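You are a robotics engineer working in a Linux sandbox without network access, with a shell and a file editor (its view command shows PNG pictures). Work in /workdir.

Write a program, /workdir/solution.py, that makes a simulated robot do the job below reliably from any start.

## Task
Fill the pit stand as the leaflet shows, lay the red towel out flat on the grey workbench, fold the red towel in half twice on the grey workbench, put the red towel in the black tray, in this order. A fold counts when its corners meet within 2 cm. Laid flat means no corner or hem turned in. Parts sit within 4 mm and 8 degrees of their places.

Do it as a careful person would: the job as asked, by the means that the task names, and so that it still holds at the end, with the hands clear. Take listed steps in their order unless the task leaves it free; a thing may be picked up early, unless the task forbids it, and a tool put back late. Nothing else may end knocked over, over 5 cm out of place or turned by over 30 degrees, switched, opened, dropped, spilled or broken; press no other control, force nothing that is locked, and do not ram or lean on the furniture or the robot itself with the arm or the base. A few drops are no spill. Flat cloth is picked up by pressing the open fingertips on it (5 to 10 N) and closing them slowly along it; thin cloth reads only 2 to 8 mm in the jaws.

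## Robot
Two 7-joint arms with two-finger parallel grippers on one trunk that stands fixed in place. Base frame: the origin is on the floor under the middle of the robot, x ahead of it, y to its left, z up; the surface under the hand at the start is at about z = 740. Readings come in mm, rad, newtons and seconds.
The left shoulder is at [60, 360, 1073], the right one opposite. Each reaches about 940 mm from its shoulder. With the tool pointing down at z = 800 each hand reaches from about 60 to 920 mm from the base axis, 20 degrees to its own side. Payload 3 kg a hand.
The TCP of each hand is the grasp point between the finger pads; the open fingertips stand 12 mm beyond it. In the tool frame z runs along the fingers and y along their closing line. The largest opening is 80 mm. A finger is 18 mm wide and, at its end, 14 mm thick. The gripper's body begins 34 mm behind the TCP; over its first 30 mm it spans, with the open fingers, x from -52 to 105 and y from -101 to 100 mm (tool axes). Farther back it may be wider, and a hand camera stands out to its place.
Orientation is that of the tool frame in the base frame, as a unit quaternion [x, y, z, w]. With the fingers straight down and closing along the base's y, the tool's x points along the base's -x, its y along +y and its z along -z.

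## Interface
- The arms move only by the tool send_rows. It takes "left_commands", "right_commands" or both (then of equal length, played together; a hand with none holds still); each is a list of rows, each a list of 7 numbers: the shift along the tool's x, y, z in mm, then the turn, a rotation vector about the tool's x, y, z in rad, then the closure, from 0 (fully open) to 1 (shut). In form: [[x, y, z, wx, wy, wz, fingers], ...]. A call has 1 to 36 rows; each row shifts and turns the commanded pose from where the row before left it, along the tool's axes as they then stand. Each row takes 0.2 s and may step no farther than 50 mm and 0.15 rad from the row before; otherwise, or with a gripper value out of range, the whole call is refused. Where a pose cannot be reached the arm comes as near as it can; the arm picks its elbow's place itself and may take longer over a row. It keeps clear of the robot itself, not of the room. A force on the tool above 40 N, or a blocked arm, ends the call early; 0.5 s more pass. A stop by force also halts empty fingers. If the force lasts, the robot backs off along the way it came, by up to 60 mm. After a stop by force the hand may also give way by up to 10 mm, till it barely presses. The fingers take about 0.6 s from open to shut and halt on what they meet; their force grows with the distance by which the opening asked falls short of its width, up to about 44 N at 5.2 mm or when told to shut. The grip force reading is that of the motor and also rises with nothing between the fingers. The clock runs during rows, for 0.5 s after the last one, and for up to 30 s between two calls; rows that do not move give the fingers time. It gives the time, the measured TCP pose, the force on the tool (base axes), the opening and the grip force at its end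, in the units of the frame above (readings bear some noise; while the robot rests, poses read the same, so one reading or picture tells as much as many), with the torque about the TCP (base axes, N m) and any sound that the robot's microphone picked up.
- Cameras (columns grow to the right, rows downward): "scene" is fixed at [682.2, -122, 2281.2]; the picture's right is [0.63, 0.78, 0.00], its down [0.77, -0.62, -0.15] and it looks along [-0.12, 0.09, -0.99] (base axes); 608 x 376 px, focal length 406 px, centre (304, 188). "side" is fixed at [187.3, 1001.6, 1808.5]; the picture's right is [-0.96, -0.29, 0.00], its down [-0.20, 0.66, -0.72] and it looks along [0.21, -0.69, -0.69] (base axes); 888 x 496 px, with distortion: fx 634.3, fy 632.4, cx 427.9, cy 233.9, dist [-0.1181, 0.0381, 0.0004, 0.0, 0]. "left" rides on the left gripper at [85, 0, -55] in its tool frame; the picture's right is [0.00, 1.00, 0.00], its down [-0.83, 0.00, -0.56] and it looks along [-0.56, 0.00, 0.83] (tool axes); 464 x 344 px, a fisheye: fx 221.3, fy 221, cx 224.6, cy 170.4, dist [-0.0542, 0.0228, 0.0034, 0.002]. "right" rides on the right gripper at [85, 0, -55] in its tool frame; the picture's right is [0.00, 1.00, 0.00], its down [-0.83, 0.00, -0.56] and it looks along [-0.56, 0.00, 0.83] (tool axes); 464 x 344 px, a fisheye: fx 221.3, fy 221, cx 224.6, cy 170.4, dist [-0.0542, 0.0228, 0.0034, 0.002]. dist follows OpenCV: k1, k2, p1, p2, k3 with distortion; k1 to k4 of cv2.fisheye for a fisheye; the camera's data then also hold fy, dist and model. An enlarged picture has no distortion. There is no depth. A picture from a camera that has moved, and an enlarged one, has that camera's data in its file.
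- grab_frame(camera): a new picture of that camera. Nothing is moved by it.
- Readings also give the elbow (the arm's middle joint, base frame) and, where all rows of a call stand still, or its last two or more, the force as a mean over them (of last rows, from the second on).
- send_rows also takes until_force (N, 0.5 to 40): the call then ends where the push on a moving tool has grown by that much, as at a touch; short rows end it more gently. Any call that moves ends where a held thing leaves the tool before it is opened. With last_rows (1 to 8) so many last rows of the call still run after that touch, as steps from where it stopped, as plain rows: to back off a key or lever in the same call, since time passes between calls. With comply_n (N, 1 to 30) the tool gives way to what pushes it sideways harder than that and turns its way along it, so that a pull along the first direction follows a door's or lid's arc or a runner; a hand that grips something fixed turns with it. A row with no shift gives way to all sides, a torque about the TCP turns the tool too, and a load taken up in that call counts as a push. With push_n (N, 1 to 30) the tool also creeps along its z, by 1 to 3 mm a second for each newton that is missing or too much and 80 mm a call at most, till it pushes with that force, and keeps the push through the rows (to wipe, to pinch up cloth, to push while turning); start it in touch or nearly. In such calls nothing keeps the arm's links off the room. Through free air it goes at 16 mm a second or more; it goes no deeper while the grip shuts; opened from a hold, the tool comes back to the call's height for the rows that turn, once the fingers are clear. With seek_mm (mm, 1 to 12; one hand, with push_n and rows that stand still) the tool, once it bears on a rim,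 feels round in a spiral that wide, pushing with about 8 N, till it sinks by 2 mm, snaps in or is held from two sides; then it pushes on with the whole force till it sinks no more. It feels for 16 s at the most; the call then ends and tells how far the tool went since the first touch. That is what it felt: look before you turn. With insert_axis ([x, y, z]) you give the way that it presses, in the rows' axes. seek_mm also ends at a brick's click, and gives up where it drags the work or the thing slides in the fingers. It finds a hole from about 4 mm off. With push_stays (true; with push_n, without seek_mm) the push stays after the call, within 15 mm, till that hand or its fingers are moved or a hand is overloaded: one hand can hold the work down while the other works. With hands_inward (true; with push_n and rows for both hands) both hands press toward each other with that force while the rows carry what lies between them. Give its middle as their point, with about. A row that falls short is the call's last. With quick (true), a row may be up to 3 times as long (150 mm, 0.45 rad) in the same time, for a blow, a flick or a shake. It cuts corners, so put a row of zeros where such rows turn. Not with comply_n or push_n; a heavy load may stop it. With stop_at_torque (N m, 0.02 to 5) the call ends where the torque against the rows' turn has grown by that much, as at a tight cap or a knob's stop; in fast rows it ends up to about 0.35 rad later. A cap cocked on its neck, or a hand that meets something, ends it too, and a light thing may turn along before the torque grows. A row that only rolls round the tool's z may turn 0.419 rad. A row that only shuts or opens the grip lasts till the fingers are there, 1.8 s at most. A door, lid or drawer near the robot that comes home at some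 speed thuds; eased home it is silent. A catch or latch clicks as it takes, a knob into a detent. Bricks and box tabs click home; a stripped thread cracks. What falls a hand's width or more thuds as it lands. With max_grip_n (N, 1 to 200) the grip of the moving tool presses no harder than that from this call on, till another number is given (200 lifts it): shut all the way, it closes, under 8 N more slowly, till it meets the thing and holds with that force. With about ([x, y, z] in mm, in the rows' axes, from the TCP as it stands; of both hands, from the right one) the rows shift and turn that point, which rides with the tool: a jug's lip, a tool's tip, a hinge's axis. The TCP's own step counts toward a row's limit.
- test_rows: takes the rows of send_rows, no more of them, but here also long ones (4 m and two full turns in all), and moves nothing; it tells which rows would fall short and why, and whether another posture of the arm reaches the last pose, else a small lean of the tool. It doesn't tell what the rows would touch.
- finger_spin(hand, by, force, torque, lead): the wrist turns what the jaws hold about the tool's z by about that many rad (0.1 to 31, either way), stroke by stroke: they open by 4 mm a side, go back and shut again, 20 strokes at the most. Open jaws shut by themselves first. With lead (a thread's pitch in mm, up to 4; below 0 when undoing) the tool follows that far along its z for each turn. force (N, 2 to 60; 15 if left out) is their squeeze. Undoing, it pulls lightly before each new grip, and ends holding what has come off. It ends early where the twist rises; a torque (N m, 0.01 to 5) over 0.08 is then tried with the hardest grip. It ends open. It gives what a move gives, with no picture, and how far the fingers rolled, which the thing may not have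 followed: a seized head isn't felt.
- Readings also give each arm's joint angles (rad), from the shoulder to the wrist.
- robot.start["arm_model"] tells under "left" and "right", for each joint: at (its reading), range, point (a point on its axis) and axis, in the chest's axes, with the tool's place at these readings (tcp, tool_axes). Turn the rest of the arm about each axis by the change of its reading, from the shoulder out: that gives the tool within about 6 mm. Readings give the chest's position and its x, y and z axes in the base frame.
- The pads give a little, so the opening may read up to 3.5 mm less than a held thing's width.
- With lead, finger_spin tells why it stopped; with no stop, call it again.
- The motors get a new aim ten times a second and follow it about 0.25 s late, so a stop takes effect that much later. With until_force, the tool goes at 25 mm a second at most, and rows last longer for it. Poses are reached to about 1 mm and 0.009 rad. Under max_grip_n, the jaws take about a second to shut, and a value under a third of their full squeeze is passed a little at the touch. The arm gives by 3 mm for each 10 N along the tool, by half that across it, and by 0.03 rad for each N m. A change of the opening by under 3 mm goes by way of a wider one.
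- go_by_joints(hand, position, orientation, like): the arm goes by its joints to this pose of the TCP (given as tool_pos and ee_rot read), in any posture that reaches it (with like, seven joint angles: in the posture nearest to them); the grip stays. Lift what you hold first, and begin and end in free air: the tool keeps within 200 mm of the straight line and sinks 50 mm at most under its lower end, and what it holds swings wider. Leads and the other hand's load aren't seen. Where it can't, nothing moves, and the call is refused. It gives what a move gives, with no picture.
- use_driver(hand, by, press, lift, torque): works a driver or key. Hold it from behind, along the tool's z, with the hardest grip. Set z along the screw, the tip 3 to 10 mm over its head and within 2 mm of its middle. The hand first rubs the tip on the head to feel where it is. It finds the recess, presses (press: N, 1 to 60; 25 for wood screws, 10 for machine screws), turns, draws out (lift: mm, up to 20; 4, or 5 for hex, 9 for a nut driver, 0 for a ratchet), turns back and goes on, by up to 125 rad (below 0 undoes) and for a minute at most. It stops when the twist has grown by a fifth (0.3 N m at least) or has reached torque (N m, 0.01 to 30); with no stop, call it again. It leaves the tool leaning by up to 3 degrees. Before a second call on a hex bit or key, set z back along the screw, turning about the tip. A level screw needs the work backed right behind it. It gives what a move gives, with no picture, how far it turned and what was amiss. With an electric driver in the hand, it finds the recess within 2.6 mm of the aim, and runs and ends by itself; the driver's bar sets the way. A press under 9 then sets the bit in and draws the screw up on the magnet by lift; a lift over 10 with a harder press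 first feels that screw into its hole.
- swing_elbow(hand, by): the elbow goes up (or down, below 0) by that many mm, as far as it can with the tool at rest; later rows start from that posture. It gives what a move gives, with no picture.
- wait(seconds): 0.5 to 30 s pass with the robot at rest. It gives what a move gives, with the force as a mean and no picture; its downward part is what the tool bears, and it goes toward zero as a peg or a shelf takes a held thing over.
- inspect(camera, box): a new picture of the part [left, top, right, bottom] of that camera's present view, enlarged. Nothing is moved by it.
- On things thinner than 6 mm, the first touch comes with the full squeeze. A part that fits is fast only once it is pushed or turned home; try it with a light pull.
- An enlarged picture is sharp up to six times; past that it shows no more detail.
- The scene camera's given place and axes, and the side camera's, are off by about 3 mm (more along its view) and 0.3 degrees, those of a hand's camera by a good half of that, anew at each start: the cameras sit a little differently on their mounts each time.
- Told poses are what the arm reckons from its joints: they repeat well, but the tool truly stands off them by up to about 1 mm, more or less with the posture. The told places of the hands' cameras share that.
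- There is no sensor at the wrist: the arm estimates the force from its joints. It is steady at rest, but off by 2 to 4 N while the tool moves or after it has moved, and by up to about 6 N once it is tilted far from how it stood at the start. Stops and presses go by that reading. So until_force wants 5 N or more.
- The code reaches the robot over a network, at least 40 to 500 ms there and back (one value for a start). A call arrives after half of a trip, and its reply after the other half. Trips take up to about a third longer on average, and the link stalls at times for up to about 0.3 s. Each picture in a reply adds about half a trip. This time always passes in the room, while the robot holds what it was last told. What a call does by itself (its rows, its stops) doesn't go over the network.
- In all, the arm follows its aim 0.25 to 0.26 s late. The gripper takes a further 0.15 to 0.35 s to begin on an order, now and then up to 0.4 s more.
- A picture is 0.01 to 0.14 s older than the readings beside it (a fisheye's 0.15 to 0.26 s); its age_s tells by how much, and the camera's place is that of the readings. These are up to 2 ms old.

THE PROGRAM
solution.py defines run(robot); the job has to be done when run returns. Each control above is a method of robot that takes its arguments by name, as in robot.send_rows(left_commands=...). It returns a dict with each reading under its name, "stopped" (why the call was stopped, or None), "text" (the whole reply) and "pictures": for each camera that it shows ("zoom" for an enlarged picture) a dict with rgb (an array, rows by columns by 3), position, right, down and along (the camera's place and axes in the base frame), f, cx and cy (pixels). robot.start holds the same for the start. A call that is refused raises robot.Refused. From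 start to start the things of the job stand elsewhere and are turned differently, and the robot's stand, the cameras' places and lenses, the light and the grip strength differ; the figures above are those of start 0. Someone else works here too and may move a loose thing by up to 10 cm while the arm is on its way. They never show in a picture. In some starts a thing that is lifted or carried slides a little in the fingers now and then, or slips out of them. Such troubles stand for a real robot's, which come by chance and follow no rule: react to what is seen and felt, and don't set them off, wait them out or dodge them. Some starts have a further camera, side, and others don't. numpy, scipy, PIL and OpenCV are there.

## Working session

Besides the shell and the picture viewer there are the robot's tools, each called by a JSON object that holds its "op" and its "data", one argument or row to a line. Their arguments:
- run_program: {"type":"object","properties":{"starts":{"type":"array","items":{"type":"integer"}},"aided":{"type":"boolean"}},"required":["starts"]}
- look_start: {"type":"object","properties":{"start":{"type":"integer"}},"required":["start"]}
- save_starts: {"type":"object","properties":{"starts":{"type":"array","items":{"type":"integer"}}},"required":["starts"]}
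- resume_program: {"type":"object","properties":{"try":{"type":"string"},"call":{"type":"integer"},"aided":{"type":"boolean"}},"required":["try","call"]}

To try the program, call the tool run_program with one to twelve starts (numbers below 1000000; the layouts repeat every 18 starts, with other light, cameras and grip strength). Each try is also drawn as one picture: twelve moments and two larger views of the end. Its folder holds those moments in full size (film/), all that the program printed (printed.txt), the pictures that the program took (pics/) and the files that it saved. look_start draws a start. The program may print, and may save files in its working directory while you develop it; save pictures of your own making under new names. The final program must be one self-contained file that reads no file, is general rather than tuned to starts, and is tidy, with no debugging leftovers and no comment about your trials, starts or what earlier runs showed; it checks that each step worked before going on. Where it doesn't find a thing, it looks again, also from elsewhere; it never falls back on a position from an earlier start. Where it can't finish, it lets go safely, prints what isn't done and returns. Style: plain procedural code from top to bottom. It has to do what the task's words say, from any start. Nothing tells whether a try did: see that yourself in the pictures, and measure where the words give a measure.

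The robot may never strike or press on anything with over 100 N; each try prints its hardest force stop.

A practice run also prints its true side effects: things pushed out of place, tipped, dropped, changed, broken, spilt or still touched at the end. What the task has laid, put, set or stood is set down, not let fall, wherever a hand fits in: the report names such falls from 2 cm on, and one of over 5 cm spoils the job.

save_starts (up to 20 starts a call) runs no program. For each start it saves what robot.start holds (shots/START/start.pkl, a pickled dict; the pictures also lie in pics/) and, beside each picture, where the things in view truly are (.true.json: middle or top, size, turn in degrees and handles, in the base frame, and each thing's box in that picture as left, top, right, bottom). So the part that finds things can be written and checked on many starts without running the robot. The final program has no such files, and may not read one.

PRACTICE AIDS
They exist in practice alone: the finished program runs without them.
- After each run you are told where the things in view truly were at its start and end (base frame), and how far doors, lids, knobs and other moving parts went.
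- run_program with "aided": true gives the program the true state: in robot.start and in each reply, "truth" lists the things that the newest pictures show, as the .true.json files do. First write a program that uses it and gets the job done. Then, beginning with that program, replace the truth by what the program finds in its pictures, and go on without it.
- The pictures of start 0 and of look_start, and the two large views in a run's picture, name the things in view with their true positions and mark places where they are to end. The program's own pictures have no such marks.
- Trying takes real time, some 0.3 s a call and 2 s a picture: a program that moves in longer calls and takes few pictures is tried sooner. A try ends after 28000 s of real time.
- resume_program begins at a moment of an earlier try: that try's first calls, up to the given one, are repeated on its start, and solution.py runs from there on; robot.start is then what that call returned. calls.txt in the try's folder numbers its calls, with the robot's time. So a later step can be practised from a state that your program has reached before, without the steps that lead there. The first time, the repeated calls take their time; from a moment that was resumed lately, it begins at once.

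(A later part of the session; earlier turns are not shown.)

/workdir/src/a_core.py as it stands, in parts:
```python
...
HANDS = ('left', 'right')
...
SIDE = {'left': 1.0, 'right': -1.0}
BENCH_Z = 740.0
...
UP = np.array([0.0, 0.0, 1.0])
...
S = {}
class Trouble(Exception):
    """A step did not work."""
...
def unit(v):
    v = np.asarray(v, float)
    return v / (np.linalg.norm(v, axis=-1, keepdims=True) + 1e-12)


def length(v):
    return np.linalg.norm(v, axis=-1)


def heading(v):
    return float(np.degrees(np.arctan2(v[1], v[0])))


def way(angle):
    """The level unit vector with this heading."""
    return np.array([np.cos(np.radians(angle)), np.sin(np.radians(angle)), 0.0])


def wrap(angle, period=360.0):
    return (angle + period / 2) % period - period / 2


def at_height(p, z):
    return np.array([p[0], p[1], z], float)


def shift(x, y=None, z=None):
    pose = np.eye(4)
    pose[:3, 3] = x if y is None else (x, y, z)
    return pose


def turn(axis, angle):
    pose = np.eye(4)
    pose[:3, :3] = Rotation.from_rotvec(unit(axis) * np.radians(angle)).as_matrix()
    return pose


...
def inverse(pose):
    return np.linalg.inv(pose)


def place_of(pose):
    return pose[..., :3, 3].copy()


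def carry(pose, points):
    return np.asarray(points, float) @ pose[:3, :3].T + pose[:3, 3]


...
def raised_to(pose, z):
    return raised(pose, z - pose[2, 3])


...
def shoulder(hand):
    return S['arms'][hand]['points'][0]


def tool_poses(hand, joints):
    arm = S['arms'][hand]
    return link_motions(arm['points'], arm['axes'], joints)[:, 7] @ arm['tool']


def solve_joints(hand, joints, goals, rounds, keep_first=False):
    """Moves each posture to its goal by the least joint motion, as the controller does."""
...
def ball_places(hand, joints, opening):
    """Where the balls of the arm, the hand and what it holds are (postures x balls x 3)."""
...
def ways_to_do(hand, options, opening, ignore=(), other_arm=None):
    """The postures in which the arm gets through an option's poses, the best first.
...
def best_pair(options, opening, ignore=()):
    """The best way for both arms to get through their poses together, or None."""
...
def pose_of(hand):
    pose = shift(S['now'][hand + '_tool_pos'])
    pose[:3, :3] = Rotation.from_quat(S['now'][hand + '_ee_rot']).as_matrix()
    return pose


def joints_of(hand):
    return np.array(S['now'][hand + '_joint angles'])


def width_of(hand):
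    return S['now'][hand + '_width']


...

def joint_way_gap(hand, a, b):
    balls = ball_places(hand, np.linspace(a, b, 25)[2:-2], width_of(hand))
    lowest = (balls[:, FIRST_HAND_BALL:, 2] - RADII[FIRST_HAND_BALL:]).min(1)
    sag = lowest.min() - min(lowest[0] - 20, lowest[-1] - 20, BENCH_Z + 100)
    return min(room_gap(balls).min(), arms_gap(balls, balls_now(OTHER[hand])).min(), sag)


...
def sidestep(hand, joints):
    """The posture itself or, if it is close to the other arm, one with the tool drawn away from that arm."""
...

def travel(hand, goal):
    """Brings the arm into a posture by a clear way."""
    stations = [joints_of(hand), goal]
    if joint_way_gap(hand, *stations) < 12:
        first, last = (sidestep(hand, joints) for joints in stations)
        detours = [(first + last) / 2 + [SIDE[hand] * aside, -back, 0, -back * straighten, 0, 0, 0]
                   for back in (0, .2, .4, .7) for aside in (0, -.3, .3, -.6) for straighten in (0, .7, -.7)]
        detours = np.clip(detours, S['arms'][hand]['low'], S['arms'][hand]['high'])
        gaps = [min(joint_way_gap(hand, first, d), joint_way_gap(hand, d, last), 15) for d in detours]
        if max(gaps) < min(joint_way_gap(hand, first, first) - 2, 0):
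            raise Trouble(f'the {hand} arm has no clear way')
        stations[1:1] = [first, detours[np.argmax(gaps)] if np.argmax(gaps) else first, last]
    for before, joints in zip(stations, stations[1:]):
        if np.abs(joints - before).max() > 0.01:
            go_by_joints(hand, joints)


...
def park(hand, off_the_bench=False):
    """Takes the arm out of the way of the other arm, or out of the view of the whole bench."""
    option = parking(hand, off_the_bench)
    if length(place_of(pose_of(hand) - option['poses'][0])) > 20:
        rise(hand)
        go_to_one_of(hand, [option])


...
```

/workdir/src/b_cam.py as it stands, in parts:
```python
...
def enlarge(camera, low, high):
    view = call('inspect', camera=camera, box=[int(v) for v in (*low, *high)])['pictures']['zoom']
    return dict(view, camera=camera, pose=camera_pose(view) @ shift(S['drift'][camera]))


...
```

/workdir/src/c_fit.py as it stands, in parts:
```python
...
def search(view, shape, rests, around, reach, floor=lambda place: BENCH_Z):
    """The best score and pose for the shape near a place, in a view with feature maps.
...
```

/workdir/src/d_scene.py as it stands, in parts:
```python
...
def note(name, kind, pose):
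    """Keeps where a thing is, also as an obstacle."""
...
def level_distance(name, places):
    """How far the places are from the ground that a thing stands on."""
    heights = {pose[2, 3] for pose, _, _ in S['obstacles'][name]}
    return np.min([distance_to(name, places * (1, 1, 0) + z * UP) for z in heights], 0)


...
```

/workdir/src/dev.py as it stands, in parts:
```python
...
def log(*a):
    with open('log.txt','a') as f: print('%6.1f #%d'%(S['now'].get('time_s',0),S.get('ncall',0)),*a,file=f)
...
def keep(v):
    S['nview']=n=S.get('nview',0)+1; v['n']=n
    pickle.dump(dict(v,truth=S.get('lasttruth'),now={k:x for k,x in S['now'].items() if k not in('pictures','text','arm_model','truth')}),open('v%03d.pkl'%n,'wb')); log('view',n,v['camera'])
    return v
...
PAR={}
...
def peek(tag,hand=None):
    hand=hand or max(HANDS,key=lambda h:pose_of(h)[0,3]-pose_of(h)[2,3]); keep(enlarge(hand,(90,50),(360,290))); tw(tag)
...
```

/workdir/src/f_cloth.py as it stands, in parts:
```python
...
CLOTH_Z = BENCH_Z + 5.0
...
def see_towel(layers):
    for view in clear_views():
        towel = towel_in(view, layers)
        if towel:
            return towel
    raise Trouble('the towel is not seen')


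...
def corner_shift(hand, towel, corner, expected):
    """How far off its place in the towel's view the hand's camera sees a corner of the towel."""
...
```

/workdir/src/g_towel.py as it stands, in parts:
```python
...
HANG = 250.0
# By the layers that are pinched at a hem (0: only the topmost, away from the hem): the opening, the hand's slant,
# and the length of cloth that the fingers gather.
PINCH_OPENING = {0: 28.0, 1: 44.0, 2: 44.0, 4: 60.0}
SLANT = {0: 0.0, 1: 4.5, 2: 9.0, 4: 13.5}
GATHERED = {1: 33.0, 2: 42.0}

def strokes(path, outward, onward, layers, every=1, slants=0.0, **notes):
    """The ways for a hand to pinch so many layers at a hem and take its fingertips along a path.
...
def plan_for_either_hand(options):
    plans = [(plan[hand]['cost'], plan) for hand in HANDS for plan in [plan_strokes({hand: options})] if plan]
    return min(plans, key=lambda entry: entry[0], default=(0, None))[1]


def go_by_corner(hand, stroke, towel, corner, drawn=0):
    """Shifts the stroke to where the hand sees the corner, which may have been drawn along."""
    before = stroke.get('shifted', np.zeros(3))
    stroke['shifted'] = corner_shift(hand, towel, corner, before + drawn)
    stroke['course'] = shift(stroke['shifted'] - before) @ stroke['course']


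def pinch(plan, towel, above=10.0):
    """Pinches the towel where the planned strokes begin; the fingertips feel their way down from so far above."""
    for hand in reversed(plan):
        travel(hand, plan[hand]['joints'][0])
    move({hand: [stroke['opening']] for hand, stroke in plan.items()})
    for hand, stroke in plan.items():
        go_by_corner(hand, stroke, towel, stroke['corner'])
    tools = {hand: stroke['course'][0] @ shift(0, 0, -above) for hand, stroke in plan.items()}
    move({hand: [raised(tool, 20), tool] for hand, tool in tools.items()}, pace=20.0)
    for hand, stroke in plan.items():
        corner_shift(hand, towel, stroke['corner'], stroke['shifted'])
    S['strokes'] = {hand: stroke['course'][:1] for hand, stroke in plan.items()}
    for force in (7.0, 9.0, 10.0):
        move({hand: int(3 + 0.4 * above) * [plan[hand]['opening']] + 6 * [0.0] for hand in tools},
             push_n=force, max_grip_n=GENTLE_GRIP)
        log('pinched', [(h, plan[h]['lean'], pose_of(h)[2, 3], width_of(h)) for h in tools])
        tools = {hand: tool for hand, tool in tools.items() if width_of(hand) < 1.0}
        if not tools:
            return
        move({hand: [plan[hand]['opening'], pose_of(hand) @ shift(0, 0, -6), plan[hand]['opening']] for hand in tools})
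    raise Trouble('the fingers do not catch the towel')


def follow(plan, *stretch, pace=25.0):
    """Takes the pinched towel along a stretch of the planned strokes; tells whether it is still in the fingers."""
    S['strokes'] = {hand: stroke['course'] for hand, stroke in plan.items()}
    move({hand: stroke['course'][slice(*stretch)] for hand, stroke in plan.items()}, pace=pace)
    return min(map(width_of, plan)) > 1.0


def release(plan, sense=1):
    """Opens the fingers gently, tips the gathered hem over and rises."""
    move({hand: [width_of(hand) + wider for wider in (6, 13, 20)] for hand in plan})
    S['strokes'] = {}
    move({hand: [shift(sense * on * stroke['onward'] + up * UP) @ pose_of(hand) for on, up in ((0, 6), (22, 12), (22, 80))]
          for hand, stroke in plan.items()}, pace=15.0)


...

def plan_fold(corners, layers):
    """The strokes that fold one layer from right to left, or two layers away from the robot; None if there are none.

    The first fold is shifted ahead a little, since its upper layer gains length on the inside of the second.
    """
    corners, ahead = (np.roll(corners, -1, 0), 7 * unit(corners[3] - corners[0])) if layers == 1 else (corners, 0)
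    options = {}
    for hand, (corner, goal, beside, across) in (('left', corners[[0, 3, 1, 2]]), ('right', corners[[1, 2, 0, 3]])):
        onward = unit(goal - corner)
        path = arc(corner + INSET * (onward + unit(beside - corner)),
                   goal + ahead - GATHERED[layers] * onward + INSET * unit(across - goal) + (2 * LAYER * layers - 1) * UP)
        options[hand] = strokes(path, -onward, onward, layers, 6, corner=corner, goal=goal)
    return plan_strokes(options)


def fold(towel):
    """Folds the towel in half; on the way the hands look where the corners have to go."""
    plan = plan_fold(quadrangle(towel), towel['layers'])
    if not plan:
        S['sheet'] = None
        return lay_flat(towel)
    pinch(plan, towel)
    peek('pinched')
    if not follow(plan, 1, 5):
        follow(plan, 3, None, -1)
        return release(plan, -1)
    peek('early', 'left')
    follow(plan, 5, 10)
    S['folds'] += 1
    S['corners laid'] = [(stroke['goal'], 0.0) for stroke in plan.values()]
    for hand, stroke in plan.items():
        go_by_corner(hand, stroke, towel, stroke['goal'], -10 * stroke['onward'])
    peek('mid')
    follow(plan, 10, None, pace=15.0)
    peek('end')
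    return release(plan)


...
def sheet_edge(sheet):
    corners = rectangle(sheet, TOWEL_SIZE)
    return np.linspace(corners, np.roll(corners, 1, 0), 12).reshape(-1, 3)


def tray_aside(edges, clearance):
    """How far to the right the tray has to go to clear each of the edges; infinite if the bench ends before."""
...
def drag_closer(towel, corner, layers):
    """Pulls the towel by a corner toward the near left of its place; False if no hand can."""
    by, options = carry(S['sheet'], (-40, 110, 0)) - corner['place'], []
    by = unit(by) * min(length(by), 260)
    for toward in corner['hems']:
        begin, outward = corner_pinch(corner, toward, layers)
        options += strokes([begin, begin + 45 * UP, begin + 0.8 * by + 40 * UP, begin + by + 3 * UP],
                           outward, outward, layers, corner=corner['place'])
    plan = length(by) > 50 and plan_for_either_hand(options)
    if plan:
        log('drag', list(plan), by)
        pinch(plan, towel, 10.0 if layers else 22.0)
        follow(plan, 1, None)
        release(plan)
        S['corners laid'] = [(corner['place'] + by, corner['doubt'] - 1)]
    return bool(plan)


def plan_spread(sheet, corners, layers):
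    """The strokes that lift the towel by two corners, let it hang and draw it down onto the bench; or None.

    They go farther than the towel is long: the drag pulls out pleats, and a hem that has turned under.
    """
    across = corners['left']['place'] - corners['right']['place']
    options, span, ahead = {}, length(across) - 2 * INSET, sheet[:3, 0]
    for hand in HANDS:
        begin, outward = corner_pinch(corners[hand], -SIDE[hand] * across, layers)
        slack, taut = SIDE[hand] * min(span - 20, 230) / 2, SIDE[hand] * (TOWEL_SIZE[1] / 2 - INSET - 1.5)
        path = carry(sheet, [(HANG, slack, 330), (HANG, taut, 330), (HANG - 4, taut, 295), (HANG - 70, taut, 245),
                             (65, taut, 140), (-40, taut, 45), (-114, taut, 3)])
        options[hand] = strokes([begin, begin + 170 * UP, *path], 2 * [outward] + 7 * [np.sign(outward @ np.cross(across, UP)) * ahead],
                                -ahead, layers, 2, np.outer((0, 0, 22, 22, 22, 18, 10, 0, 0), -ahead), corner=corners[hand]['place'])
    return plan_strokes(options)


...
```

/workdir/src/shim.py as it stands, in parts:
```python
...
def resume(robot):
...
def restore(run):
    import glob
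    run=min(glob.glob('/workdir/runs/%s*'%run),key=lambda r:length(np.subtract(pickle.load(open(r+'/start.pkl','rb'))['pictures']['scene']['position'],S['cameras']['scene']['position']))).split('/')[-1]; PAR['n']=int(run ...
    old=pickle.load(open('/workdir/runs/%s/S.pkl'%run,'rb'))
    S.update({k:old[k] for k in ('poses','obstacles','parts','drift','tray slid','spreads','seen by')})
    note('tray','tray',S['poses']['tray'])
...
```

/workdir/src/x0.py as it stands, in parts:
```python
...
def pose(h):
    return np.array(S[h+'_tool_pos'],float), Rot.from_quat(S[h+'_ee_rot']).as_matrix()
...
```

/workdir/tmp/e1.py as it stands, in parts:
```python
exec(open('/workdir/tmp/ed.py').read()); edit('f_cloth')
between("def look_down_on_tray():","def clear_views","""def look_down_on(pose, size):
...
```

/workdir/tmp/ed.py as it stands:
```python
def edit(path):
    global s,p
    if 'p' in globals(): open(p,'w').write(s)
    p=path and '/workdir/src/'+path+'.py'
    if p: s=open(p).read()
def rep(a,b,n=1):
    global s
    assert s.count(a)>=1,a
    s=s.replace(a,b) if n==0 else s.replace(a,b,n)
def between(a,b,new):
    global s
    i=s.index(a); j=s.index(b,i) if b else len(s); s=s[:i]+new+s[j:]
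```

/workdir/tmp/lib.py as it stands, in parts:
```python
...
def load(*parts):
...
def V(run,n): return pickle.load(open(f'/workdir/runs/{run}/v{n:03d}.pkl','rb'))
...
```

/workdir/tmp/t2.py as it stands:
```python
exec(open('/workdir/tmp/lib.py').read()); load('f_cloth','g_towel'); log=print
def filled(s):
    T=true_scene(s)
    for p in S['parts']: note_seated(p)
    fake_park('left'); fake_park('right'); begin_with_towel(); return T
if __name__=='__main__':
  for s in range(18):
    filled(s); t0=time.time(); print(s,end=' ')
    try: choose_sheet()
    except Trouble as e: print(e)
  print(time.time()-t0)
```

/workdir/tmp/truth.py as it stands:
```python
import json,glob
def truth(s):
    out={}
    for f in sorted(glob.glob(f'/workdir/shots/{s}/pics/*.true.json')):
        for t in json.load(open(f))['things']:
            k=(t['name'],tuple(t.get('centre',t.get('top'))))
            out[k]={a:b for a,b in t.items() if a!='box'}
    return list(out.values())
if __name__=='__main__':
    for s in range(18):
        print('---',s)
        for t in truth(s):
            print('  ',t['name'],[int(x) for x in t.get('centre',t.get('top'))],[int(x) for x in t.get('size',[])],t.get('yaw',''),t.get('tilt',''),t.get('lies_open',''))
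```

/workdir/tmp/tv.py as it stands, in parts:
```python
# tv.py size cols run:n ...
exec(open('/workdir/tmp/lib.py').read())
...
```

View /workdir/tmp/a.png

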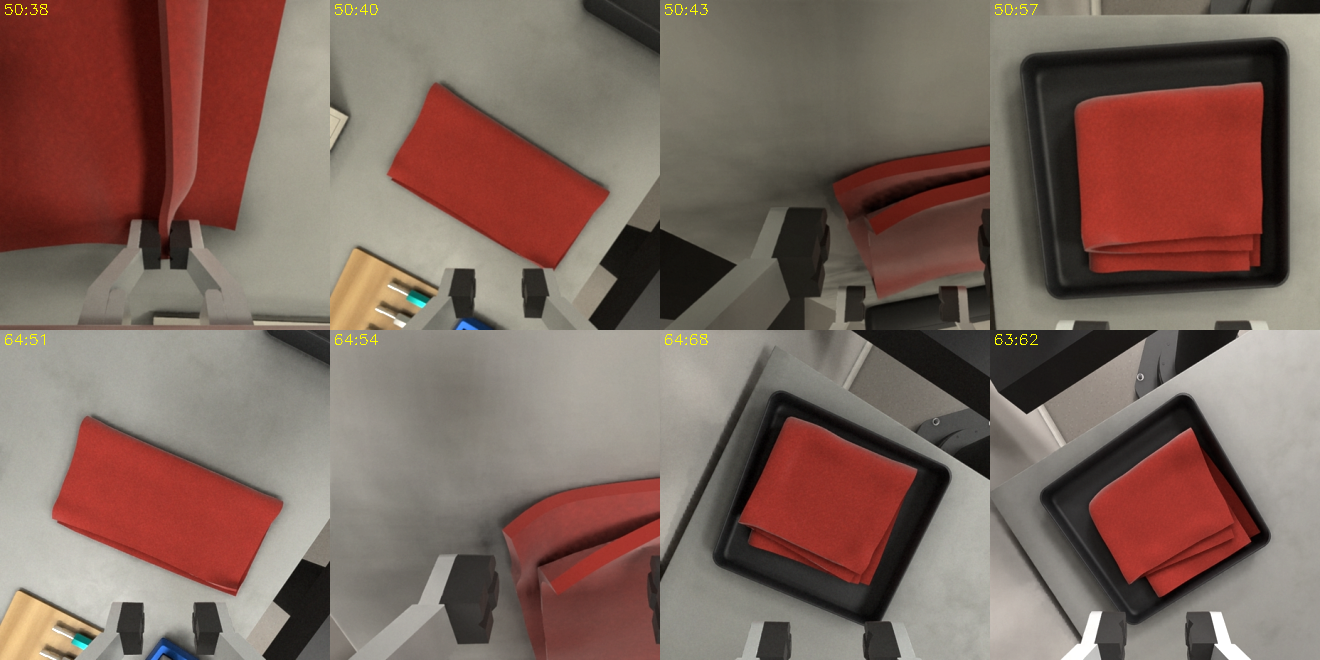

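```bash
cd /workdir; cat src/shim.py src/x3.py tmp/ed.py; for s in 63 64 54; do grep -h "STEP\|TOWEL held" runs/029_start$s/log.txt | cut -c1-30 | tr '\n' ' '; echo; done; sed -n '/^def refine/,/^def [a-z_]*(/p' src/c_fit.py | head -60
```

```text
ARM={'left': {'at': [0.06615, -0.40177, 0.07959, 2.5206, 0.03665, 1.02189, 0.12078], 'range': [[-2.86234, 2.86234], [-1.72788, 1.72788], [-2.86234, 2.86234], [0.10472, 3.03687], [-2.86234, 2.86234], [-0.57596, 3.12414], [-3.64774, 2.07694]], 'point': [[60.0, 360.0, 0.0], [60.0, 360.0, 0.0], [-63.3, 368.2, 290.8], [11.8, 356.6, 323.0], [379.3, 309.1, 193.0], [379.3, 309.1, 193.0], [466.7, 298.5, 86.0]], 'axis': [[0.0, 0.0, -1.0], [0.0661, 0.9978, 0.0], [0.3903, -0.0259, -0.9203], [0.1389, 0.9898, 0.0311], [-0.8469, 0.1025, 0.5217], [0.1201, 0.9928, -0.0001], [0.0, 0.0001, 1.0]], 'slides': [False, False, False, False, False, False, False], 'tcp': [466.7, 298.5, -14.0], 'tool_axes': [[-1.0, -0.0004, 0.0], [-0.0004, 1.0, -0.0001], [0.0, -0.0001, -1.0]]}, 'right': {'at': [0.52674, -0.03142, 0.07679, 2.28656, 0.00314, 0.88698, 0.60074], 'range': [[-2.86234, 2.86234], [-1.72788, 1.72788], [-2.86234, 2.86234], [0.10472, 3.03687], [-2.86234, 2.86234], [-0.57596, 3.12414], [-3.64774, 2.07694]], 'point': [[60.0, -360.0, 0.0], [60.0, -360.0, 0.0], [51.4, -365.0, 315.8], [119.3, -318.2, 318.4], [407.5, -120.1, 139.6], [407.5, -120.1, 139.6], [480.0, -70.3, 32.6]], 'axis': [[0.0, 0.0, 1.0], [-0.5028, 0.8644, 0.0], [-0.0272, -0.0158, 0.9995], [-0.5676, 0.8233, -0.0024], [0.6388, 0.4385, -0.6321], [-0.5659, 0.8245, 0.0001], [-0.0005, -0.0002, -1.0]], 'slides': [False, False, False, False, False, False, False], 'tcp': [479.9, -70.3, -67.4], 'tool_axes': [[-1.0, -0.0007, 0.0005], [-0.0007, 1.0, -0.0002], [-0.0005, -0.0002, -1.0]]}}
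def resume(robot):
    st=dict(robot.start); st.update(robot.wait(seconds=0.5)); st['pictures']={}; st['arm_model']=ARM; st.setdefault('chest position',[0.0, 0.2, 1072.9])
    for c in ('scene','side','left','right'):
        try: st['pictures'][c]=robot.grab_frame(camera=c)['pictures'][c]
        except robot.Refused: pass
    class R:
        start=st
        def __getattr__(self,k): return getattr(robot,k)
    prepare(R()); read_cameras(); list_parts()
def restore(run):
    import glob
    run=min(glob.glob('/workdir/runs/%s*'%run),key=lambda r:length(np.subtract(pickle.load(open(r+'/start.pkl','rb'))['pictures']['scene']['position'],S['cameras']['scene']['position']))).split('/')[-1]; PAR['n']=int(run.split('start')[1])
    old=pickle.load(open('/workdir/runs/%s/S.pkl'%run,'rb'))
    S.update({k:old[k] for k in ('poses','obstacles','parts','drift','tray slid','spreads','seen by')})
    note('tray','tray',S['poses']['tray'])
def true_towel():
    call('inspect',camera='scene',box=[int(x) for x in np.ravel(box_about('scene',box_corners((560,-80,740),(500,700,0))))]); return S['truth']['red towel']
def run(robot):
    resume(robot)
    call('wait',seconds=0.5)
    w={h:width_of(h) for h in HANDS}
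    for wider in (6,13,20): move({h:[w[h]+wider] for h in HANDS})
    log(S['now']['text'])
    for on,up in ((0,6),(22,6),(0,68)): move({h:[shift(-on,0,up)@pose_of(h)] for h in HANDS},pace=15.)
    rise('left')
    for _ in range(4): move({'right':[raised(pose_of('right'),25)]},may_stop=True)
def edit(path):
    global s,p
    if 'p' in globals(): open(p,'w').write(s)
    p=path and '/workdir/src/'+path+'.py'
    if p: s=open(p).read()
def rep(a,b,n=1):
    global s
    assert s.count(a)>=1,a
    s=s.replace(a,b) if n==0 else s.replace(a,b,n)
def between(a,b,new):
    global s
    i=s.index(a); j=s.index(b,i) if b else len(s); s=s[:i]+new+s[j:]
 126.5 #63 STEP  158.2 #85 STEP  187.9 #108 STEP  217.7 #129 STEP  263.4 #158 STEP  314.0 #196 STEP  364.7 #236 STEP  403.0 #263 TOWEL held 0.28 to  417.4 #268 STEP  447.3 #284 STEP 
 186.1 #106 STEP  219.4 #133 STEP  266.6 #165 STEP  328.5 #208 STEP  398.4 #256 STEP  437.7 #290 TOWEL held 0.25 to  452.3 #295 STEP  457.9 #298 STEP  479.8 #312 STEP 
 167.7 #92 STEP  200.1 #119 STEP  231.4 #144 STEP  263.0 #169 STEP  316.5 #201 STEP  373.3 #235 STEP  422.0 #269 STEP  478.3 #312 STEP  535.2 #355 STEP  565.0 #382 TOWEL held 0.25 to  579.3 #387 STEP  597.7 #400 STEP 
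def refine(view, shape, pose, slack, spread=3.0, axes=np.eye(4), screens=()):
    """Fits the shape's edges to the picture; gives the pose and the share of them that is there.

    The slack tells how freely the pose may shift along and turn about the axes.
    Screens are convex things in front of the shape.
    """
    across, down = slopes(balanced(view), 1.0)
    finest = max(1.2 / pixels_per_mm(view, place_of(pose)), 0.3)
    for width in np.geomspace(max(spread, finest), finest, 6):
        points, normals = outline(view, shape, pose)
        shown = in_picture(view, project(view, points), 4)
        for screen in screens:
            shown &= ~covered(project(view, points), project(view, screen), 1.5 * pixels_per_mm(view, screen[0]))
        if shown.sum() < 12:
            return pose, 0.0
        points, normals = points[shown], normals[shown]
        pivot = shift(points.mean(0) - place_of(axes)) @ axes
        pixels, blur = project(view, points), width * pixels_per_mm(view, points.mean(0))
        offsets = np.linspace(-3, 3, 61) * blur
        line = pixels[:, None] + offsets[:, None] * normals[:, None]
        edge = length(sample(across, line) * normals[:, :1, None] + sample(down, line) * normals[:, 1:, None]) ** 2
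        crest = ndimage.maximum_filter1d(edge, 1 + 2 * int(np.ceil(20 / blur))) + 1e-12
        edge = (edge / crest) ** 3 * crest / (crest + 0.02 ** 2)
        effect = np.column_stack([((project(view, carry(pivot @ nudge(step / 100) @ inverse(pivot), points))
                                    - pixels) * normals).sum(1) * 100 for step in np.diag(slack)])
        amount = np.zeros(6)
        for _ in range(8):
            near = edge * np.exp(-0.5 * ((offsets - (effect @ amount)[:, None]) / blur) ** 2) + 1e-12
            weight = near.max(1)
            amount = np.linalg.solve(effect.T * weight @ effect + 8 * blur ** 2 * np.eye(6),
                                     effect.T * weight @ (near @ offsets / near.sum(1)))
        pose = pivot @ nudge(amount * slack) @ inverse(pivot) @ pose
    return pose, float(weight.mean())
```

```bash
cd /workdir; cp -r src tmp/src_029; cat > tmp/e.py <<'E'
exec(open('/workdir/tmp/ed.py').read())
edit('a_core')
between('def joint_way_gap','    lowest =','''def joint_way_gap(hand, *stations):
    """The least gap on the way through the postures; where the hand sags, the way counts as blocked."""
    joints = np.concatenate([np.linspace(a, b, 25) for a, b in zip(stations, stations[1:])])
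    balls = ball_places(hand, joints[2:-2], width_of(hand))
''')
between('def travel','    for before, joints in zip(stations, stations[1:]):','''def detours(hand, first, last):
    """Ways between two postures: the direct one, some with the tool kept high, and some with the arm drawn back."""
    arm, direct = S['arms'][hand], np.linspace(first, last, 5)
    poses = tool_poses(hand, direct)
    ways = [direct[:0]]
    for height in poses[[0, -1], 2, 3].max() + (0, 70):
        goals = np.array([raised_to(pose, max(pose[2, 3], height)) for pose in poses[1:-1]])
        ways.append(solve_joints(hand, direct[1:-1], goals, 6)[0])
    ways += [direct[2:3] + [SIDE[hand] * aside, -back, 0, -back * straighten, 0, 0, 0]
             for back in (0, .2, .4, .7) for aside in (0, -.3, .3, -.6) for straighten in (0, .7, -.7)]
    return [[first, *np.clip(between, arm['low'], arm['high']), last] for between in ways]


def travel(hand, goal):
    """Brings the arm into a posture by a clear way."""
    stations = [joints_of(hand), goal]
    if joint_way_gap(hand, *stations) < 12:
        first, last = (sidestep(hand, joints) for joints in stations)
        detour = max(detours(hand, first, last), key=lambda postures: min(joint_way_gap(hand, *postures), 15))
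        if joint_way_gap(hand, *detour) < min(joint_way_gap(hand, first, first) - 2, 0):
            raise Trouble(f'the {hand} arm has no clear way')
        stations[1:1] = detour
''')
edit('g_towel')
rep('''# By the layers that are pinched at a hem (0: only the topmost, away from the hem): the opening, the hand's slant,
# and the length of cloth that the fingers gather.''','''# By the layers that are pinched at a hem (0: only the topmost, away from the hem): the opening and the hand's slant.''')
rep('''GATHERED = {1: 33.0, 2: 42.0}''','''# By the layers that are folded over: how far short of their goal the fingers stop, since they have gathered some cloth,
# and how far to the side, since the upper layers shift back in the next fold and on the way into the tray.
GATHERED = {1: 26.0, 2: 22.0}
FOLD_OFFSET = {1: 11.0, 2: -9.0}
# How far the towel slides on the bench when a hem is gathered.
DRAWN = 12.0''')
between('def plan_fold','    options = {}','''def plan_fold(corners, layers):
    """The strokes that fold one layer from right to left, or two layers away from the robot; None if there are none."""
    corners = np.roll(corners, layers - 2, 0)
    offset = FOLD_OFFSET[layers] * unit(corners[1] - corners[0])
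''')
rep('goal + ahead - GATHERED','goal + offset - GATHERED')
between('def go_by_corner','def pinch','''def go_by_corner(hand, stroke, towel):
    """Shifts the stroke to where the hand sees the corner that it is to pinch."""
    stroke['shifted'] = corner_shift(hand, towel, stroke['corner'], np.zeros(3))
    stroke['course'] = shift(stroke['shifted']) @ stroke['course']


def go_by_goal(hand, stroke, towel):
    """Shifts a fold's stroke to where the hand sees its goal.

    Where two layers have drawn the goal closer than usual, the fingers also hold that much more cloth.
    """
    expected = stroke['shifted'] - DRAWN * stroke['onward']
    offset = corner_shift(hand, towel, stroke['goal'], expected) - expected
    offset += (towel['layers'] - 1) * np.clip(offset @ stroke['onward'], -8, 8) * stroke['onward']
    stroke['course'] = shift(offset) @ stroke['course']


''')
rep('''    for hand in reversed(plan):
        travel''','''    if 'right' not in plan:
        park('right')
    for hand in reversed(plan):
        travel''')
rep("go_by_corner(hand, stroke, towel, stroke['corner'])","go_by_corner(hand, stroke, towel)")
rep("go_by_corner(hand, stroke, towel, stroke['goal'], -10 * stroke['onward'])","go_by_goal(hand, stroke, towel)")
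rep("    peek('early', 'left')\n    follow(plan, 5, 10)","    follow(plan, 5, 9)")
rep("follow(plan, 10, None, pace=15.0)","follow(plan, 9, None, pace=15.0)")
rep('''    """Pulls the towel by a corner toward the near left of its place; False if no hand can."""''','''    """Pulls the towel by a corner toward the near left of its place, into the left hand's reach; False if no hand can."""''')
rep("by = unit(by) * min(length(by), 260)","by = unit(by) * min(length(by), np.clip(length((corner['place'] - shoulder('left'))[:2]) - 740, 80, 260))")
rep('''        options[hand] = strokes([begin, begin + 170 * UP, *path], 2 * [outward] + 7 * [np.sign(outward @ np.cross(across, UP)) * ahead],
                                -ahead, layers, 2, np.outer((0, 0, 22, 22, 22, 18, 10, 0, 0), -ahead), corner=corners[hand]['place'])''',
'''        outward = 2 * [outward] + 7 * [np.sign(outward @ np.cross(across, UP)) * ahead]
        options[hand] = [option for last in (0, 14) for option in strokes(
            [begin, begin + 170 * UP, *path], outward, -ahead, layers, 2,
            np.outer((0, 0, -22, -22, -22, -18, -10, 0, last), ahead), corner=corners[hand]['place'])]''')
edit('shim')
between('def restore','def true_towel','''def restore(run):
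    import glob,re
    run=min(glob.glob('/workdir/runs/%s*'%run),key=lambda r:length(np.subtract(pickle.load(open(r+'/start.pkl','rb'))['pictures']['scene']['position'],S['cameras']['scene']['position']))); PAR['n']=int(run.split('start')[1])
    k=min((abs(float(l.split()[0])-S['now']['time_s']),l.split()[1][1:]) for l in open(run+'/log.txt') if 'STEP' in l)[1]
    S.update(pickle.load(open(run+'/S%s.pkl'%k,'rb'))); S['nview']=0
''')
edit(None)
E
python3 tmp/e.py; cat > tmp/a.py <<'E'
__name__='x'
exec(open('/workdir/tmp/t2.py').read())
SH=pickle.load(open('/workdir/tmp/sheets.pkl','rb'))
for s in eval(sys.argv[1]):
    T=filled(s); sheet=SH[s]; aside=tray_aside(sheet_edge(sheet)[None],40)[0]; note('tray','tray',shift(0,-aside,0)@S['poses']['tray'])
    c=[at_height(p,CLOTH_Z) for p in [t for t in T if t['name']=='red towel'][0]['own_corners']]; Q,P=c[3],c[2]; out=[]
    for k in range(4):
        e=unit(P-Q); n=np.cross(e,UP)
        p=plan_spread(sheet,{'left':{'place':Q,'hems':np.array([e,n])},'right':{'place':P,'hems':np.array([-e,n])}},1)
        out.append('r%.0f h%.0f %s'%(length((Q-shoulder('left'))[:2]),heading(e),p and round(p['left']['cost']+p['right']['cost'])))
        by=carry(sheet,(-40,110,0))-Q; by=unit(by)*min(length(by),np.clip(length((Q-shoulder('left'))[:2])-740,80,260))
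        if length(by)<50: break
        Q=Q+by; P=Q+min(length(P-Q+by)+length(by)/3,305)*way(min(heading(e)+length(by)*.19,-10))
    print(s,' | '.join(out),flush=True)
E
export OMP_NUM_THREADS=1; python3 tmp/a.py "range(9)" > tmp/o1 & python3 tmp/a.py "range(9,18)" > tmp/o2; wait; cat tmp/o1 tmp/o2
```

```text
0 r841 h-50 8 | r740 h-31 7 | r660 h-16 None | r580 h-10 None
1 r901 h-52 None | r740 h-21 None | r660 h-10 None | r589 h-10 8
2 r958 h-75 None | r741 h-34 None | r662 h-19 None | r583 h-10 None
3 r749 h-52 7 | r670 h-37 7 | r591 h-21 8 | r512 h-10 None
4 r933 h-72 None | r741 h-36 7 | r661 h-20 10 | r582 h-10 None
5 r840 h-78 None | r742 h-59 7 | r663 h-43 6 | r585 h-28 7
6 r861 h-71 None | r740 h-49 6 | r660 h-33 6 | r580 h-18 None
7 r934 h-71 None | r740 h-34 5 | r661 h-18 8 | r581 h-10 None
8 r895 h-71 None | r740 h-42 None | r661 h-27 None | r581 h-11 None
9 r872 h-73 None | r741 h-48 6 | r662 h-33 6 | r583 h-18 11
10 r765 h-56 6 | r685 h-40 6 | r606 h-25 6 | r527 h-10 None
11 r905 h-76 None | r740 h-45 4 | r660 h-30 4 | r580 h-14 None
12 r854 h-50 None | r741 h-28 None | r661 h-13 None | r582 h-10 None
13 r898 h-81 None | r742 h-51 7 | r664 h-35 7 | r585 h-20 None
14 r892 h-82 None | r740 h-53 7 | r660 h-38 7 | r580 h-23 7
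15 r939 h-75 None | r746 h-37 8 | r670 h-22 9 | r599 h-10 None
16 r911 h-68 None | r740 h-35 7 | r660 h-20 11 | r580 h-10 10
17 r842 h-52 11 | r741 h-32 7 | r662 h-17 10 | r584 h-10 None
```

```bash
cd /workdir; cat > tmp/a.py <<'E'
__name__='x'
exec(open('/workdir/tmp/t2.py').read())
SH=pickle.load(open('/workdir/tmp/sheets.pkl','rb'))
def plan_strokes(o,ig=()):
    b=best_pair(o,44,ig)
    return '%.0f'%b['cost'] if b else ' '.join(h[0]+':'+'/'.join(str(len(ways_to_do(h,[dict(x,poses=x['poses'][:k]) for x in o[h][:14]],44,ig))) for k in (2,99)) for h in HANDS)
for s in eval(sys.argv[1]):
    T=filled(s); sheet=SH[s]; aside=tray_aside(sheet_edge(sheet)[None],40)[0]; note('tray','tray',shift(0,-aside,0)@S['poses']['tray'])
    c=[at_height(p,CLOTH_Z) for p in [t for t in T if t['name']=='red towel'][0]['own_corners']]; out=[]
    for r in (830,800,770,740):
        Q,P=c[3],c[2]; e=unit(P-Q)
        by=carry(sheet,(-40,110,0))-Q; by=unit(by)*min(length(by),np.clip(length((Q-shoulder('left'))[:2])-r,0,260))
        Q=Q+by; P=Q+min(length(P-Q+by)+length(by)/3,305)*way(min(heading(e)+length(by)*.19,-10))
        e=unit(P-Q); n=np.cross(e,UP)
        p=plan_spread(sheet,{'left':{'place':Q,'hems':np.array([e,n])},'right':{'place':P,'hems':np.array([-e,n])}},1)
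        out.append('h%.0f rP%.0f leaf %.0f,%.0f: %s'%(heading(e),length((P-shoulder('right'))[:2]),level_distance('leaflet',Q),level_distance('leaflet',P),p))
    print(s,' | '.join(out),flush=True)
E
export OMP_NUM_THREADS=1; python3 tmp/a.py "(1,2,4,7)" > tmp/o1 & python3 tmp/a.py "(8,12,15,16)" > tmp/o2; wait; cat tmp/o1 tmp/o2
```

```text
1 h-39 rP855 leaf 131,214: l:8/4 r:6/4 | h-33 rP857 leaf 150,179: l:18/9 r:6/4 | h-27 rP860 leaf 171,141: l:29/16 r:6/4 | h-21 rP863 leaf 195,100: l:45/23 r:0/0
2 h-51 rP854 leaf 143,336: l:6/4 r:0/0 | h-45 rP861 leaf 146,303: l:15/9 r:0/0 | h-40 rP864 leaf 155,263: l:25/14 r:0/0 | h-34 rP865 leaf 168,218: l:40/23 r:0/0
4 h-53 rP807 leaf 119,310: 10 | h-47 rP809 leaf 124,283: 9 | h-41 rP812 leaf 136,253: 8 | h-36 rP816 leaf 153,219: 8
7 h-51 rP794 leaf 164,348: 9 | h-45 rP800 leaf 163,315: 7 | h-39 rP806 leaf 167,278: 7 | h-34 rP806 leaf 177,232: 8
8 h-59 rP855 leaf 112,335: l:4/3 r:0/0 | h-53 rP859 leaf 117,314: l:12/9 r:0/0 | h-47 rP864 leaf 129,289: l:22/14 r:0/0 | h-42 rP867 leaf 146,259: l:36/23 r:0/0
12 h-45 rP877 leaf 95,241: l:7/4 r:0/0 | h-39 rP877 leaf 108,216: l:15/9 r:0/0 | h-34 rP878 leaf 127,187: l:25/14 r:0/0 | h-28 rP880 leaf 150,156: l:40/22 r:0/0
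15 h-54 rP761 leaf 124,333: l:5/0 r:66/23 | h-48 rP761 leaf 125,307: l:16/0 r:59/18 | h-43 rP760 leaf 132,277: 10 | h-37 rP752 leaf 146,239: 9
16 h-53 rP795 leaf 162,325: 9 | h-47 rP799 leaf 169,295: 8 | h-41 rP804 leaf 181,262: 8 | h-35 rP810 leaf 196,226: 9
```

```bash
cd /workdir; cat > src/x3.py <<'E'
def rel(tag):
    t=S['truth']['red towel']; c=np.array(t['own_corners']); o=PAR.setdefault('o',np.argsort(c[:,2])); k=c[o]
    d=heading(k.mean(0)-t['centre']); u=way(d-45); M=np.array([u,np.cross(UP,u),UP]).T
    log('REL %-6s'%tag,'%3.0f z%2.0f '%(d,k[0,2]-740)+' '.join('%3.0f,%3.0f,%2.0f'%tuple(p) for p in (k[1:]-k[0])@M)+' D%.0f'%length(k[:,None,:2]-k[None,:,:2]).max(),'w',width_of('right'))
def run(robot):
    resume(robot); restore('029')
    towel=see_towel(4); rel('start')
    tray = max((raised_to(S['poses']['tray'], BENCH_Z) @ turn(UP, 45 + 90 * quarter) for quarter in range(4)), key=lambda pose: pose[:3, 0] @ way(-135))
    onward = tray[:3, 0]
    apex = towel['rim'][np.argmax(towel['rim'] @ onward)]
    outward = unit(apex - towel['rim'].mean(0))
    begin = apex - 22 * outward + 6 * UP
    stations = [(x, 0, z) for x, z in ((-175, 55), (-110, 62), (-55,56), (0, 50)) if x > carry(inverse(tray), begin)[0] + 20]
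    path = [begin, begin + 28 * UP, *carry(tray, stations + [(60, 0, 38), (72, 0, 24)])]
    plan = plan_for_either_hand([option for slant in (0, 15) for option in strokes(
        path, 2 * [outward] + (len(path) - 2) * [onward], onward, 4, slants=-slant * onward, corner=apex)])
    log('begin',carry(inverse(tray), begin),plan['right']['lean'])
    pinch(plan, towel, 16.0); peek('held','right'); rel('held')
    for k in range(1,len(path)):
        follow(plan,k,k+1,pace=12.0); keep(enlarge('right',(20,30),(440,330))); rel(str(k))
    release(plan); peek('rel','right'); rel('let go')
    S['in tray']=True; see_towel(4)
E
./mk a_core b_cam c_fit d_scene e_stand f_cloth g_towel dev shim x3
```

```text
(no output)
```

{"op": "resume_program", "data": {
  "try": "029_start63",
  "call": 236,
  "aided": true
}}

```text
start 63: the program ran to its end; ended at 427 s after 52 calls; force stops 0; side effects: towel tray was pushed out of place; picture: runs/030_start63/film.png
truly, at the start (base frame, mm): pit stand middle [355.0, 290.0, 751.0], turned -90.0 degrees; red oil tube middle [630.0, 122.0, 779.0], turned 15.0 degrees; yellow oil tube middle [665.0, 214.0, 779.0], turned 144.0 degrees; green oil tube middle [678.0, 304.0, 779.0], turned 95.0 degrees; hard case battery middle [275.0, 328.0, 769.0], turned 21.0 degrees; hard case battery middle [681.0, 389.0, 769.0], turned 72.0 degrees; purple nut driver middle [496.0, 290.0, 754.0], turned -90.0 degrees; orange nut driver middle [496.0, 386.0, 754.0], turned -90.0 degrees; teal nut driver middle [496.0, 194.0, 754.0], turned -90.0 degrees; pink nut driver middle [496.0, 338.0, 754.0], turned -90.0 degrees; silver nut driver middle [496.0, 242.0, 754.0], turned -90.0 degrees; red towel middle [686.0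, -309.0, 758.0], its own corners [[666.0, -287.0, 743.0], [573.0, -346.0, 743.0], [814.0, -394.0, 744.0], [749.0, -175.0, 744.0]], 37% lying open; grey workbench top [670.0, 40.0, 740.0], turned 90.0 degrees; towel tray top [395.0, -267.0, 744.0], turned -87.0 degrees; black tray middle [395.0, -267.0, 755.0], turned -87.0 degrees; pit kit board middle [530.0, 290.0, 743.0], turned -90.0 degrees
truly, at the end (base frame, mm): pit stand middle [355.0, 290.0, 751.0], turned -90.0 degrees; red oil tube middle [380.0, 368.0, 784.0], turned -14.0 degrees; yellow oil tube middle [380.0, 326.0, 784.0], turned 165.0 degrees; green oil tube middle [678.0, 304.0, 779.0], turned 95.0 degrees; hard case battery middle [275.0, 328.0, 769.0], turned 21.0 degrees; hard case battery middle [681.0, 389.0, 769.0], turned 72.0 degrees; purple nut driver middle [496.0, 290.0, 754.0], turned -90.0 degrees; orange nut driver middle [496.0, 386.0, 754.0], turned -90.0 degrees; teal nut driver middle [496.0, 194.0, 754.0], turned -90.0 degrees; pink nut driver middle [496.0, 338.0, 754.0], turned -90.0 degrees; silver nut driver middle [496.0, 242.0, 754.0], turned -90.0 degrees; red towel middle [396.0, -401.0, 756.0], its own corners [[484.0, -322.0, 749.0], [484.0, -332.0, 754.0], [462.0, -334.0, 759.0], [443.0, -327.0, 768.0]], 28% lying open; grey workbench top [670.0, 40.0, 740.0], turned 90.0 degrees; towel tray top [397.0, -396.0, 744.0], turned -86.0 degrees; black tray middle [397.0, -396.0, 755.0], turned -86.0 degrees
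```

```bash
cd /workdir; grep "REL\|begin" runs/030*/log.txt | cut -c1-150; python3 tmp/tv.py 330 4 030_63:4 6 7 8 9 11 12 13
```

```text
 377.9 #251 REL start   50 z 4   1, -5, 6 -18, -6,11 -35, -3,21 D36 w 26.3
 377.9 #251 begin [-316.5 -104.4   11. ] (-90, 16)
 399.1 #261 REL held    51 z 4   1, -5, 6 -18, -7,11 -36, -5,21 D37 w 14.1
 401.0 #263 REL 1       49 z 4   2, -6, 6 -18, -7,11 -35, -4,21 D37 w 12.9
 404.8 #265 REL 2       54 z 4   0, -5, 6 -18, -6,11 -36, -2,21 D36 w 12.9
 406.8 #267 REL 3       44 z 4   1, -6, 6 -18, -7,11 -35, -4,20 D36 w 12.9
 408.8 #269 REL 4       45 z 4   1, -7, 5 -19,-11,14 -33, -6,30 D34 w 12.9
 410.6 #271 REL 5       48 z47  -5, -9, 6 -19, -9,-1 -33, -2, 0 D33 w 12.9
 412.6 #273 REL 6       46 z 9  -0, -9, 6 -21,-11,10 -40, -4,19 D40 w 12.9
 413.9 #275 REL 7       46 z 9  -0, -9, 6 -22,-12,10 -41, -4,19 D41 w 12.9
 418.6 #278 REL let go  45 z 9   0,-10, 5 -22,-12,10 -41, -5,19 D41 w 32.6
```

View /workdir/tmp/a.png

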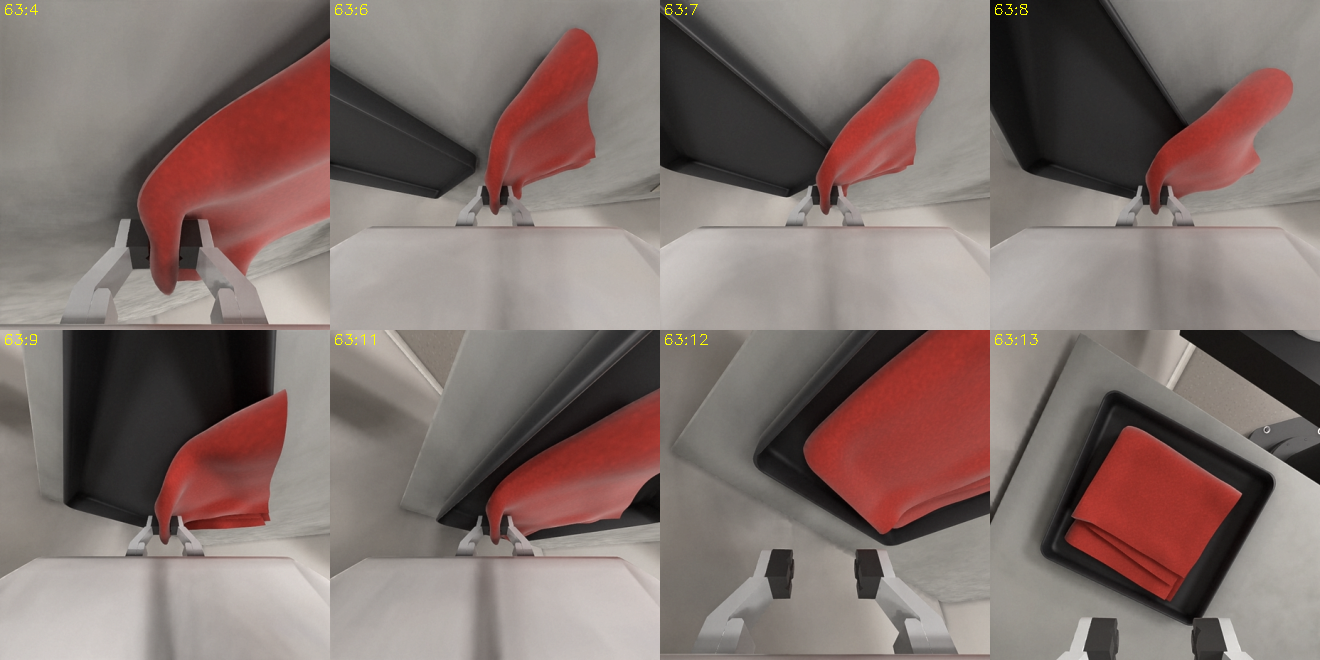

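```bash
cd /workdir; for s in 50 54 55 60 61 62 63 64 67; do echo $s $(grep -B3 "TOWEL held" runs/029_start$s/log.txt | grep "pinched" | sed 's/np.float64//' | cut -c12-80); done; cat > tmp/a.py <<'E'
exec(open('/workdir/tmp/lib.py').read())
import re
def T(v): return [t for t in v['truth'] if t['name']=='red towel'][0]
for run in sorted(glob.glob('/workdir/runs/029*')):
    run=os.path.basename(run); o=None; out=[]
    for l in open(f'/workdir/runs/{run}/log.txt'):
        m=re.search(r'#\d+ view (\d+)',l)
        if m: n=int(m[1])
        if 'TOWEL held' in l or 'TOWEL at rim' in l:
            v=V(run,n); S['now']=v['now']; c=np.array(T(v)['own_corners']); o=np.argsort(c[:,2]) if o is None else o; k=c[o]
            d=heading(k[0]-carry(pose_of('right'),(0,0,12))); u=way(d-45); M=np.array([u,np.cross(UP,u)]).T
            out.append('%3.0f '%d+' '.join('%3.0f,%3.0f'%tuple(p) for p in (k[1:]-k[0])@M)+' y%.0f z%s %s w%.1f'%(wrap(heading(pose_of('right')[:3,1]),180),pose_of('right')[:2,2].round(2),place_of(pose_of('right')).round(),width_of('right')))
    print(run[-2:],' | '.join(out))
E
python3 tmp/a.py
```

```text
50 pinched [('right', (-90, -8), (762.4), 13.4)]
54 pinched [('right', (90, 0), (761.3), 14.4)]
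55 pinched [('right', (-90, 0), (762.2), 13.2)]
60 pinched [('right', (-90, -16), (762.1), 15.4)]
61 pinched [('right', (90, 0), (761.9), 12.2)]
62 pinched [('right', (90, -8), (762.0), 18.9)]
63 pinched [('right', (-90, -8), (764.1), 8.9)]
64 pinched [('right', (90, -8), (761.5), 13.5)]
67 pinched [('right', (-90, -24), (763.5), 10.0)]
50  46   4, -6 -16, -3 -29, -1 y49 z[0.05 0.27] [484. -47. 762.] w13.4 |  61   3, -6 -16, -2 -28, -0 y49 z[-0.1   0.09] [ 515. -226.  804.] w12.2
54  46   3, -8  -7,-10 -18, -8 y47 z[0.17 0.18] [ 532. -116.  761.] w14.4 |  64   2, -9  -8,-10 -18, -6 y46 z[-0.01 -0.01] [ 563. -316.  805.] w11.3
55  52   5, -9  -9, -8 -25, -8 y53 z[0.15 0.19] [ 584. -138.  762.] w13.2 |  63   6, -9  -9, -8 -23, -7 y50 z[-0.01  0.  ] [ 610. -314.  805.] w11.6
60  40   2, -7 -14, -7 -28, -3 y42 z[-0.01  0.36] [529. -67. 762.] w15.4 |  58   2, -7 -15, -7 -28, -3 y43 z[-0.19  0.19] [ 513. -254.  805.] w12.9
61  53   2, -8 -18, -4 -31, -6 y54 z[0.14 0.19] [528. -94. 762.] w12.2 |  68   1, -8 -15,-14 -30,-17 y41 z[-0.01 -0.  ] [ 574. -307.  802.] w10.2
62  43 -37, -7   2, -5 -49, -1 y46 z[0.27 0.07] [601. -52. 762.] w18.9 |  60 -36, -8   3, -6 -49, -1 y48 z[ 0.1  -0.09] [ 631. -234.  803.] w17.6
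63  48   1, -5 -17, -6 -36, -4 y50 z[0.04 0.27] [532. -94. 764.] w8.9 |  58   1, -5 -18,-12 -36, -9 y48 z[-0.11  0.09] [ 515. -266.  805.] w7.0
64  54   6, -6   8,-15  -6, -9 y54 z[0.25 0.11] [499. -48. 762.] w13.5 |  65   6, -7   7,-16  -7, -9 y52 z[-0.05 -0.29] [ 500. -245.  803.] w10.8
67  45   8, -5  -2, -8 -15, -7 y48 z[-0.16  0.43] [505. -67. 764.] w10.0 |  53   8, -5  -2, -7 -14, -6 y44 z[-0.29  0.29] [ 513. -273.  802.] w9.5
69 
71 
```

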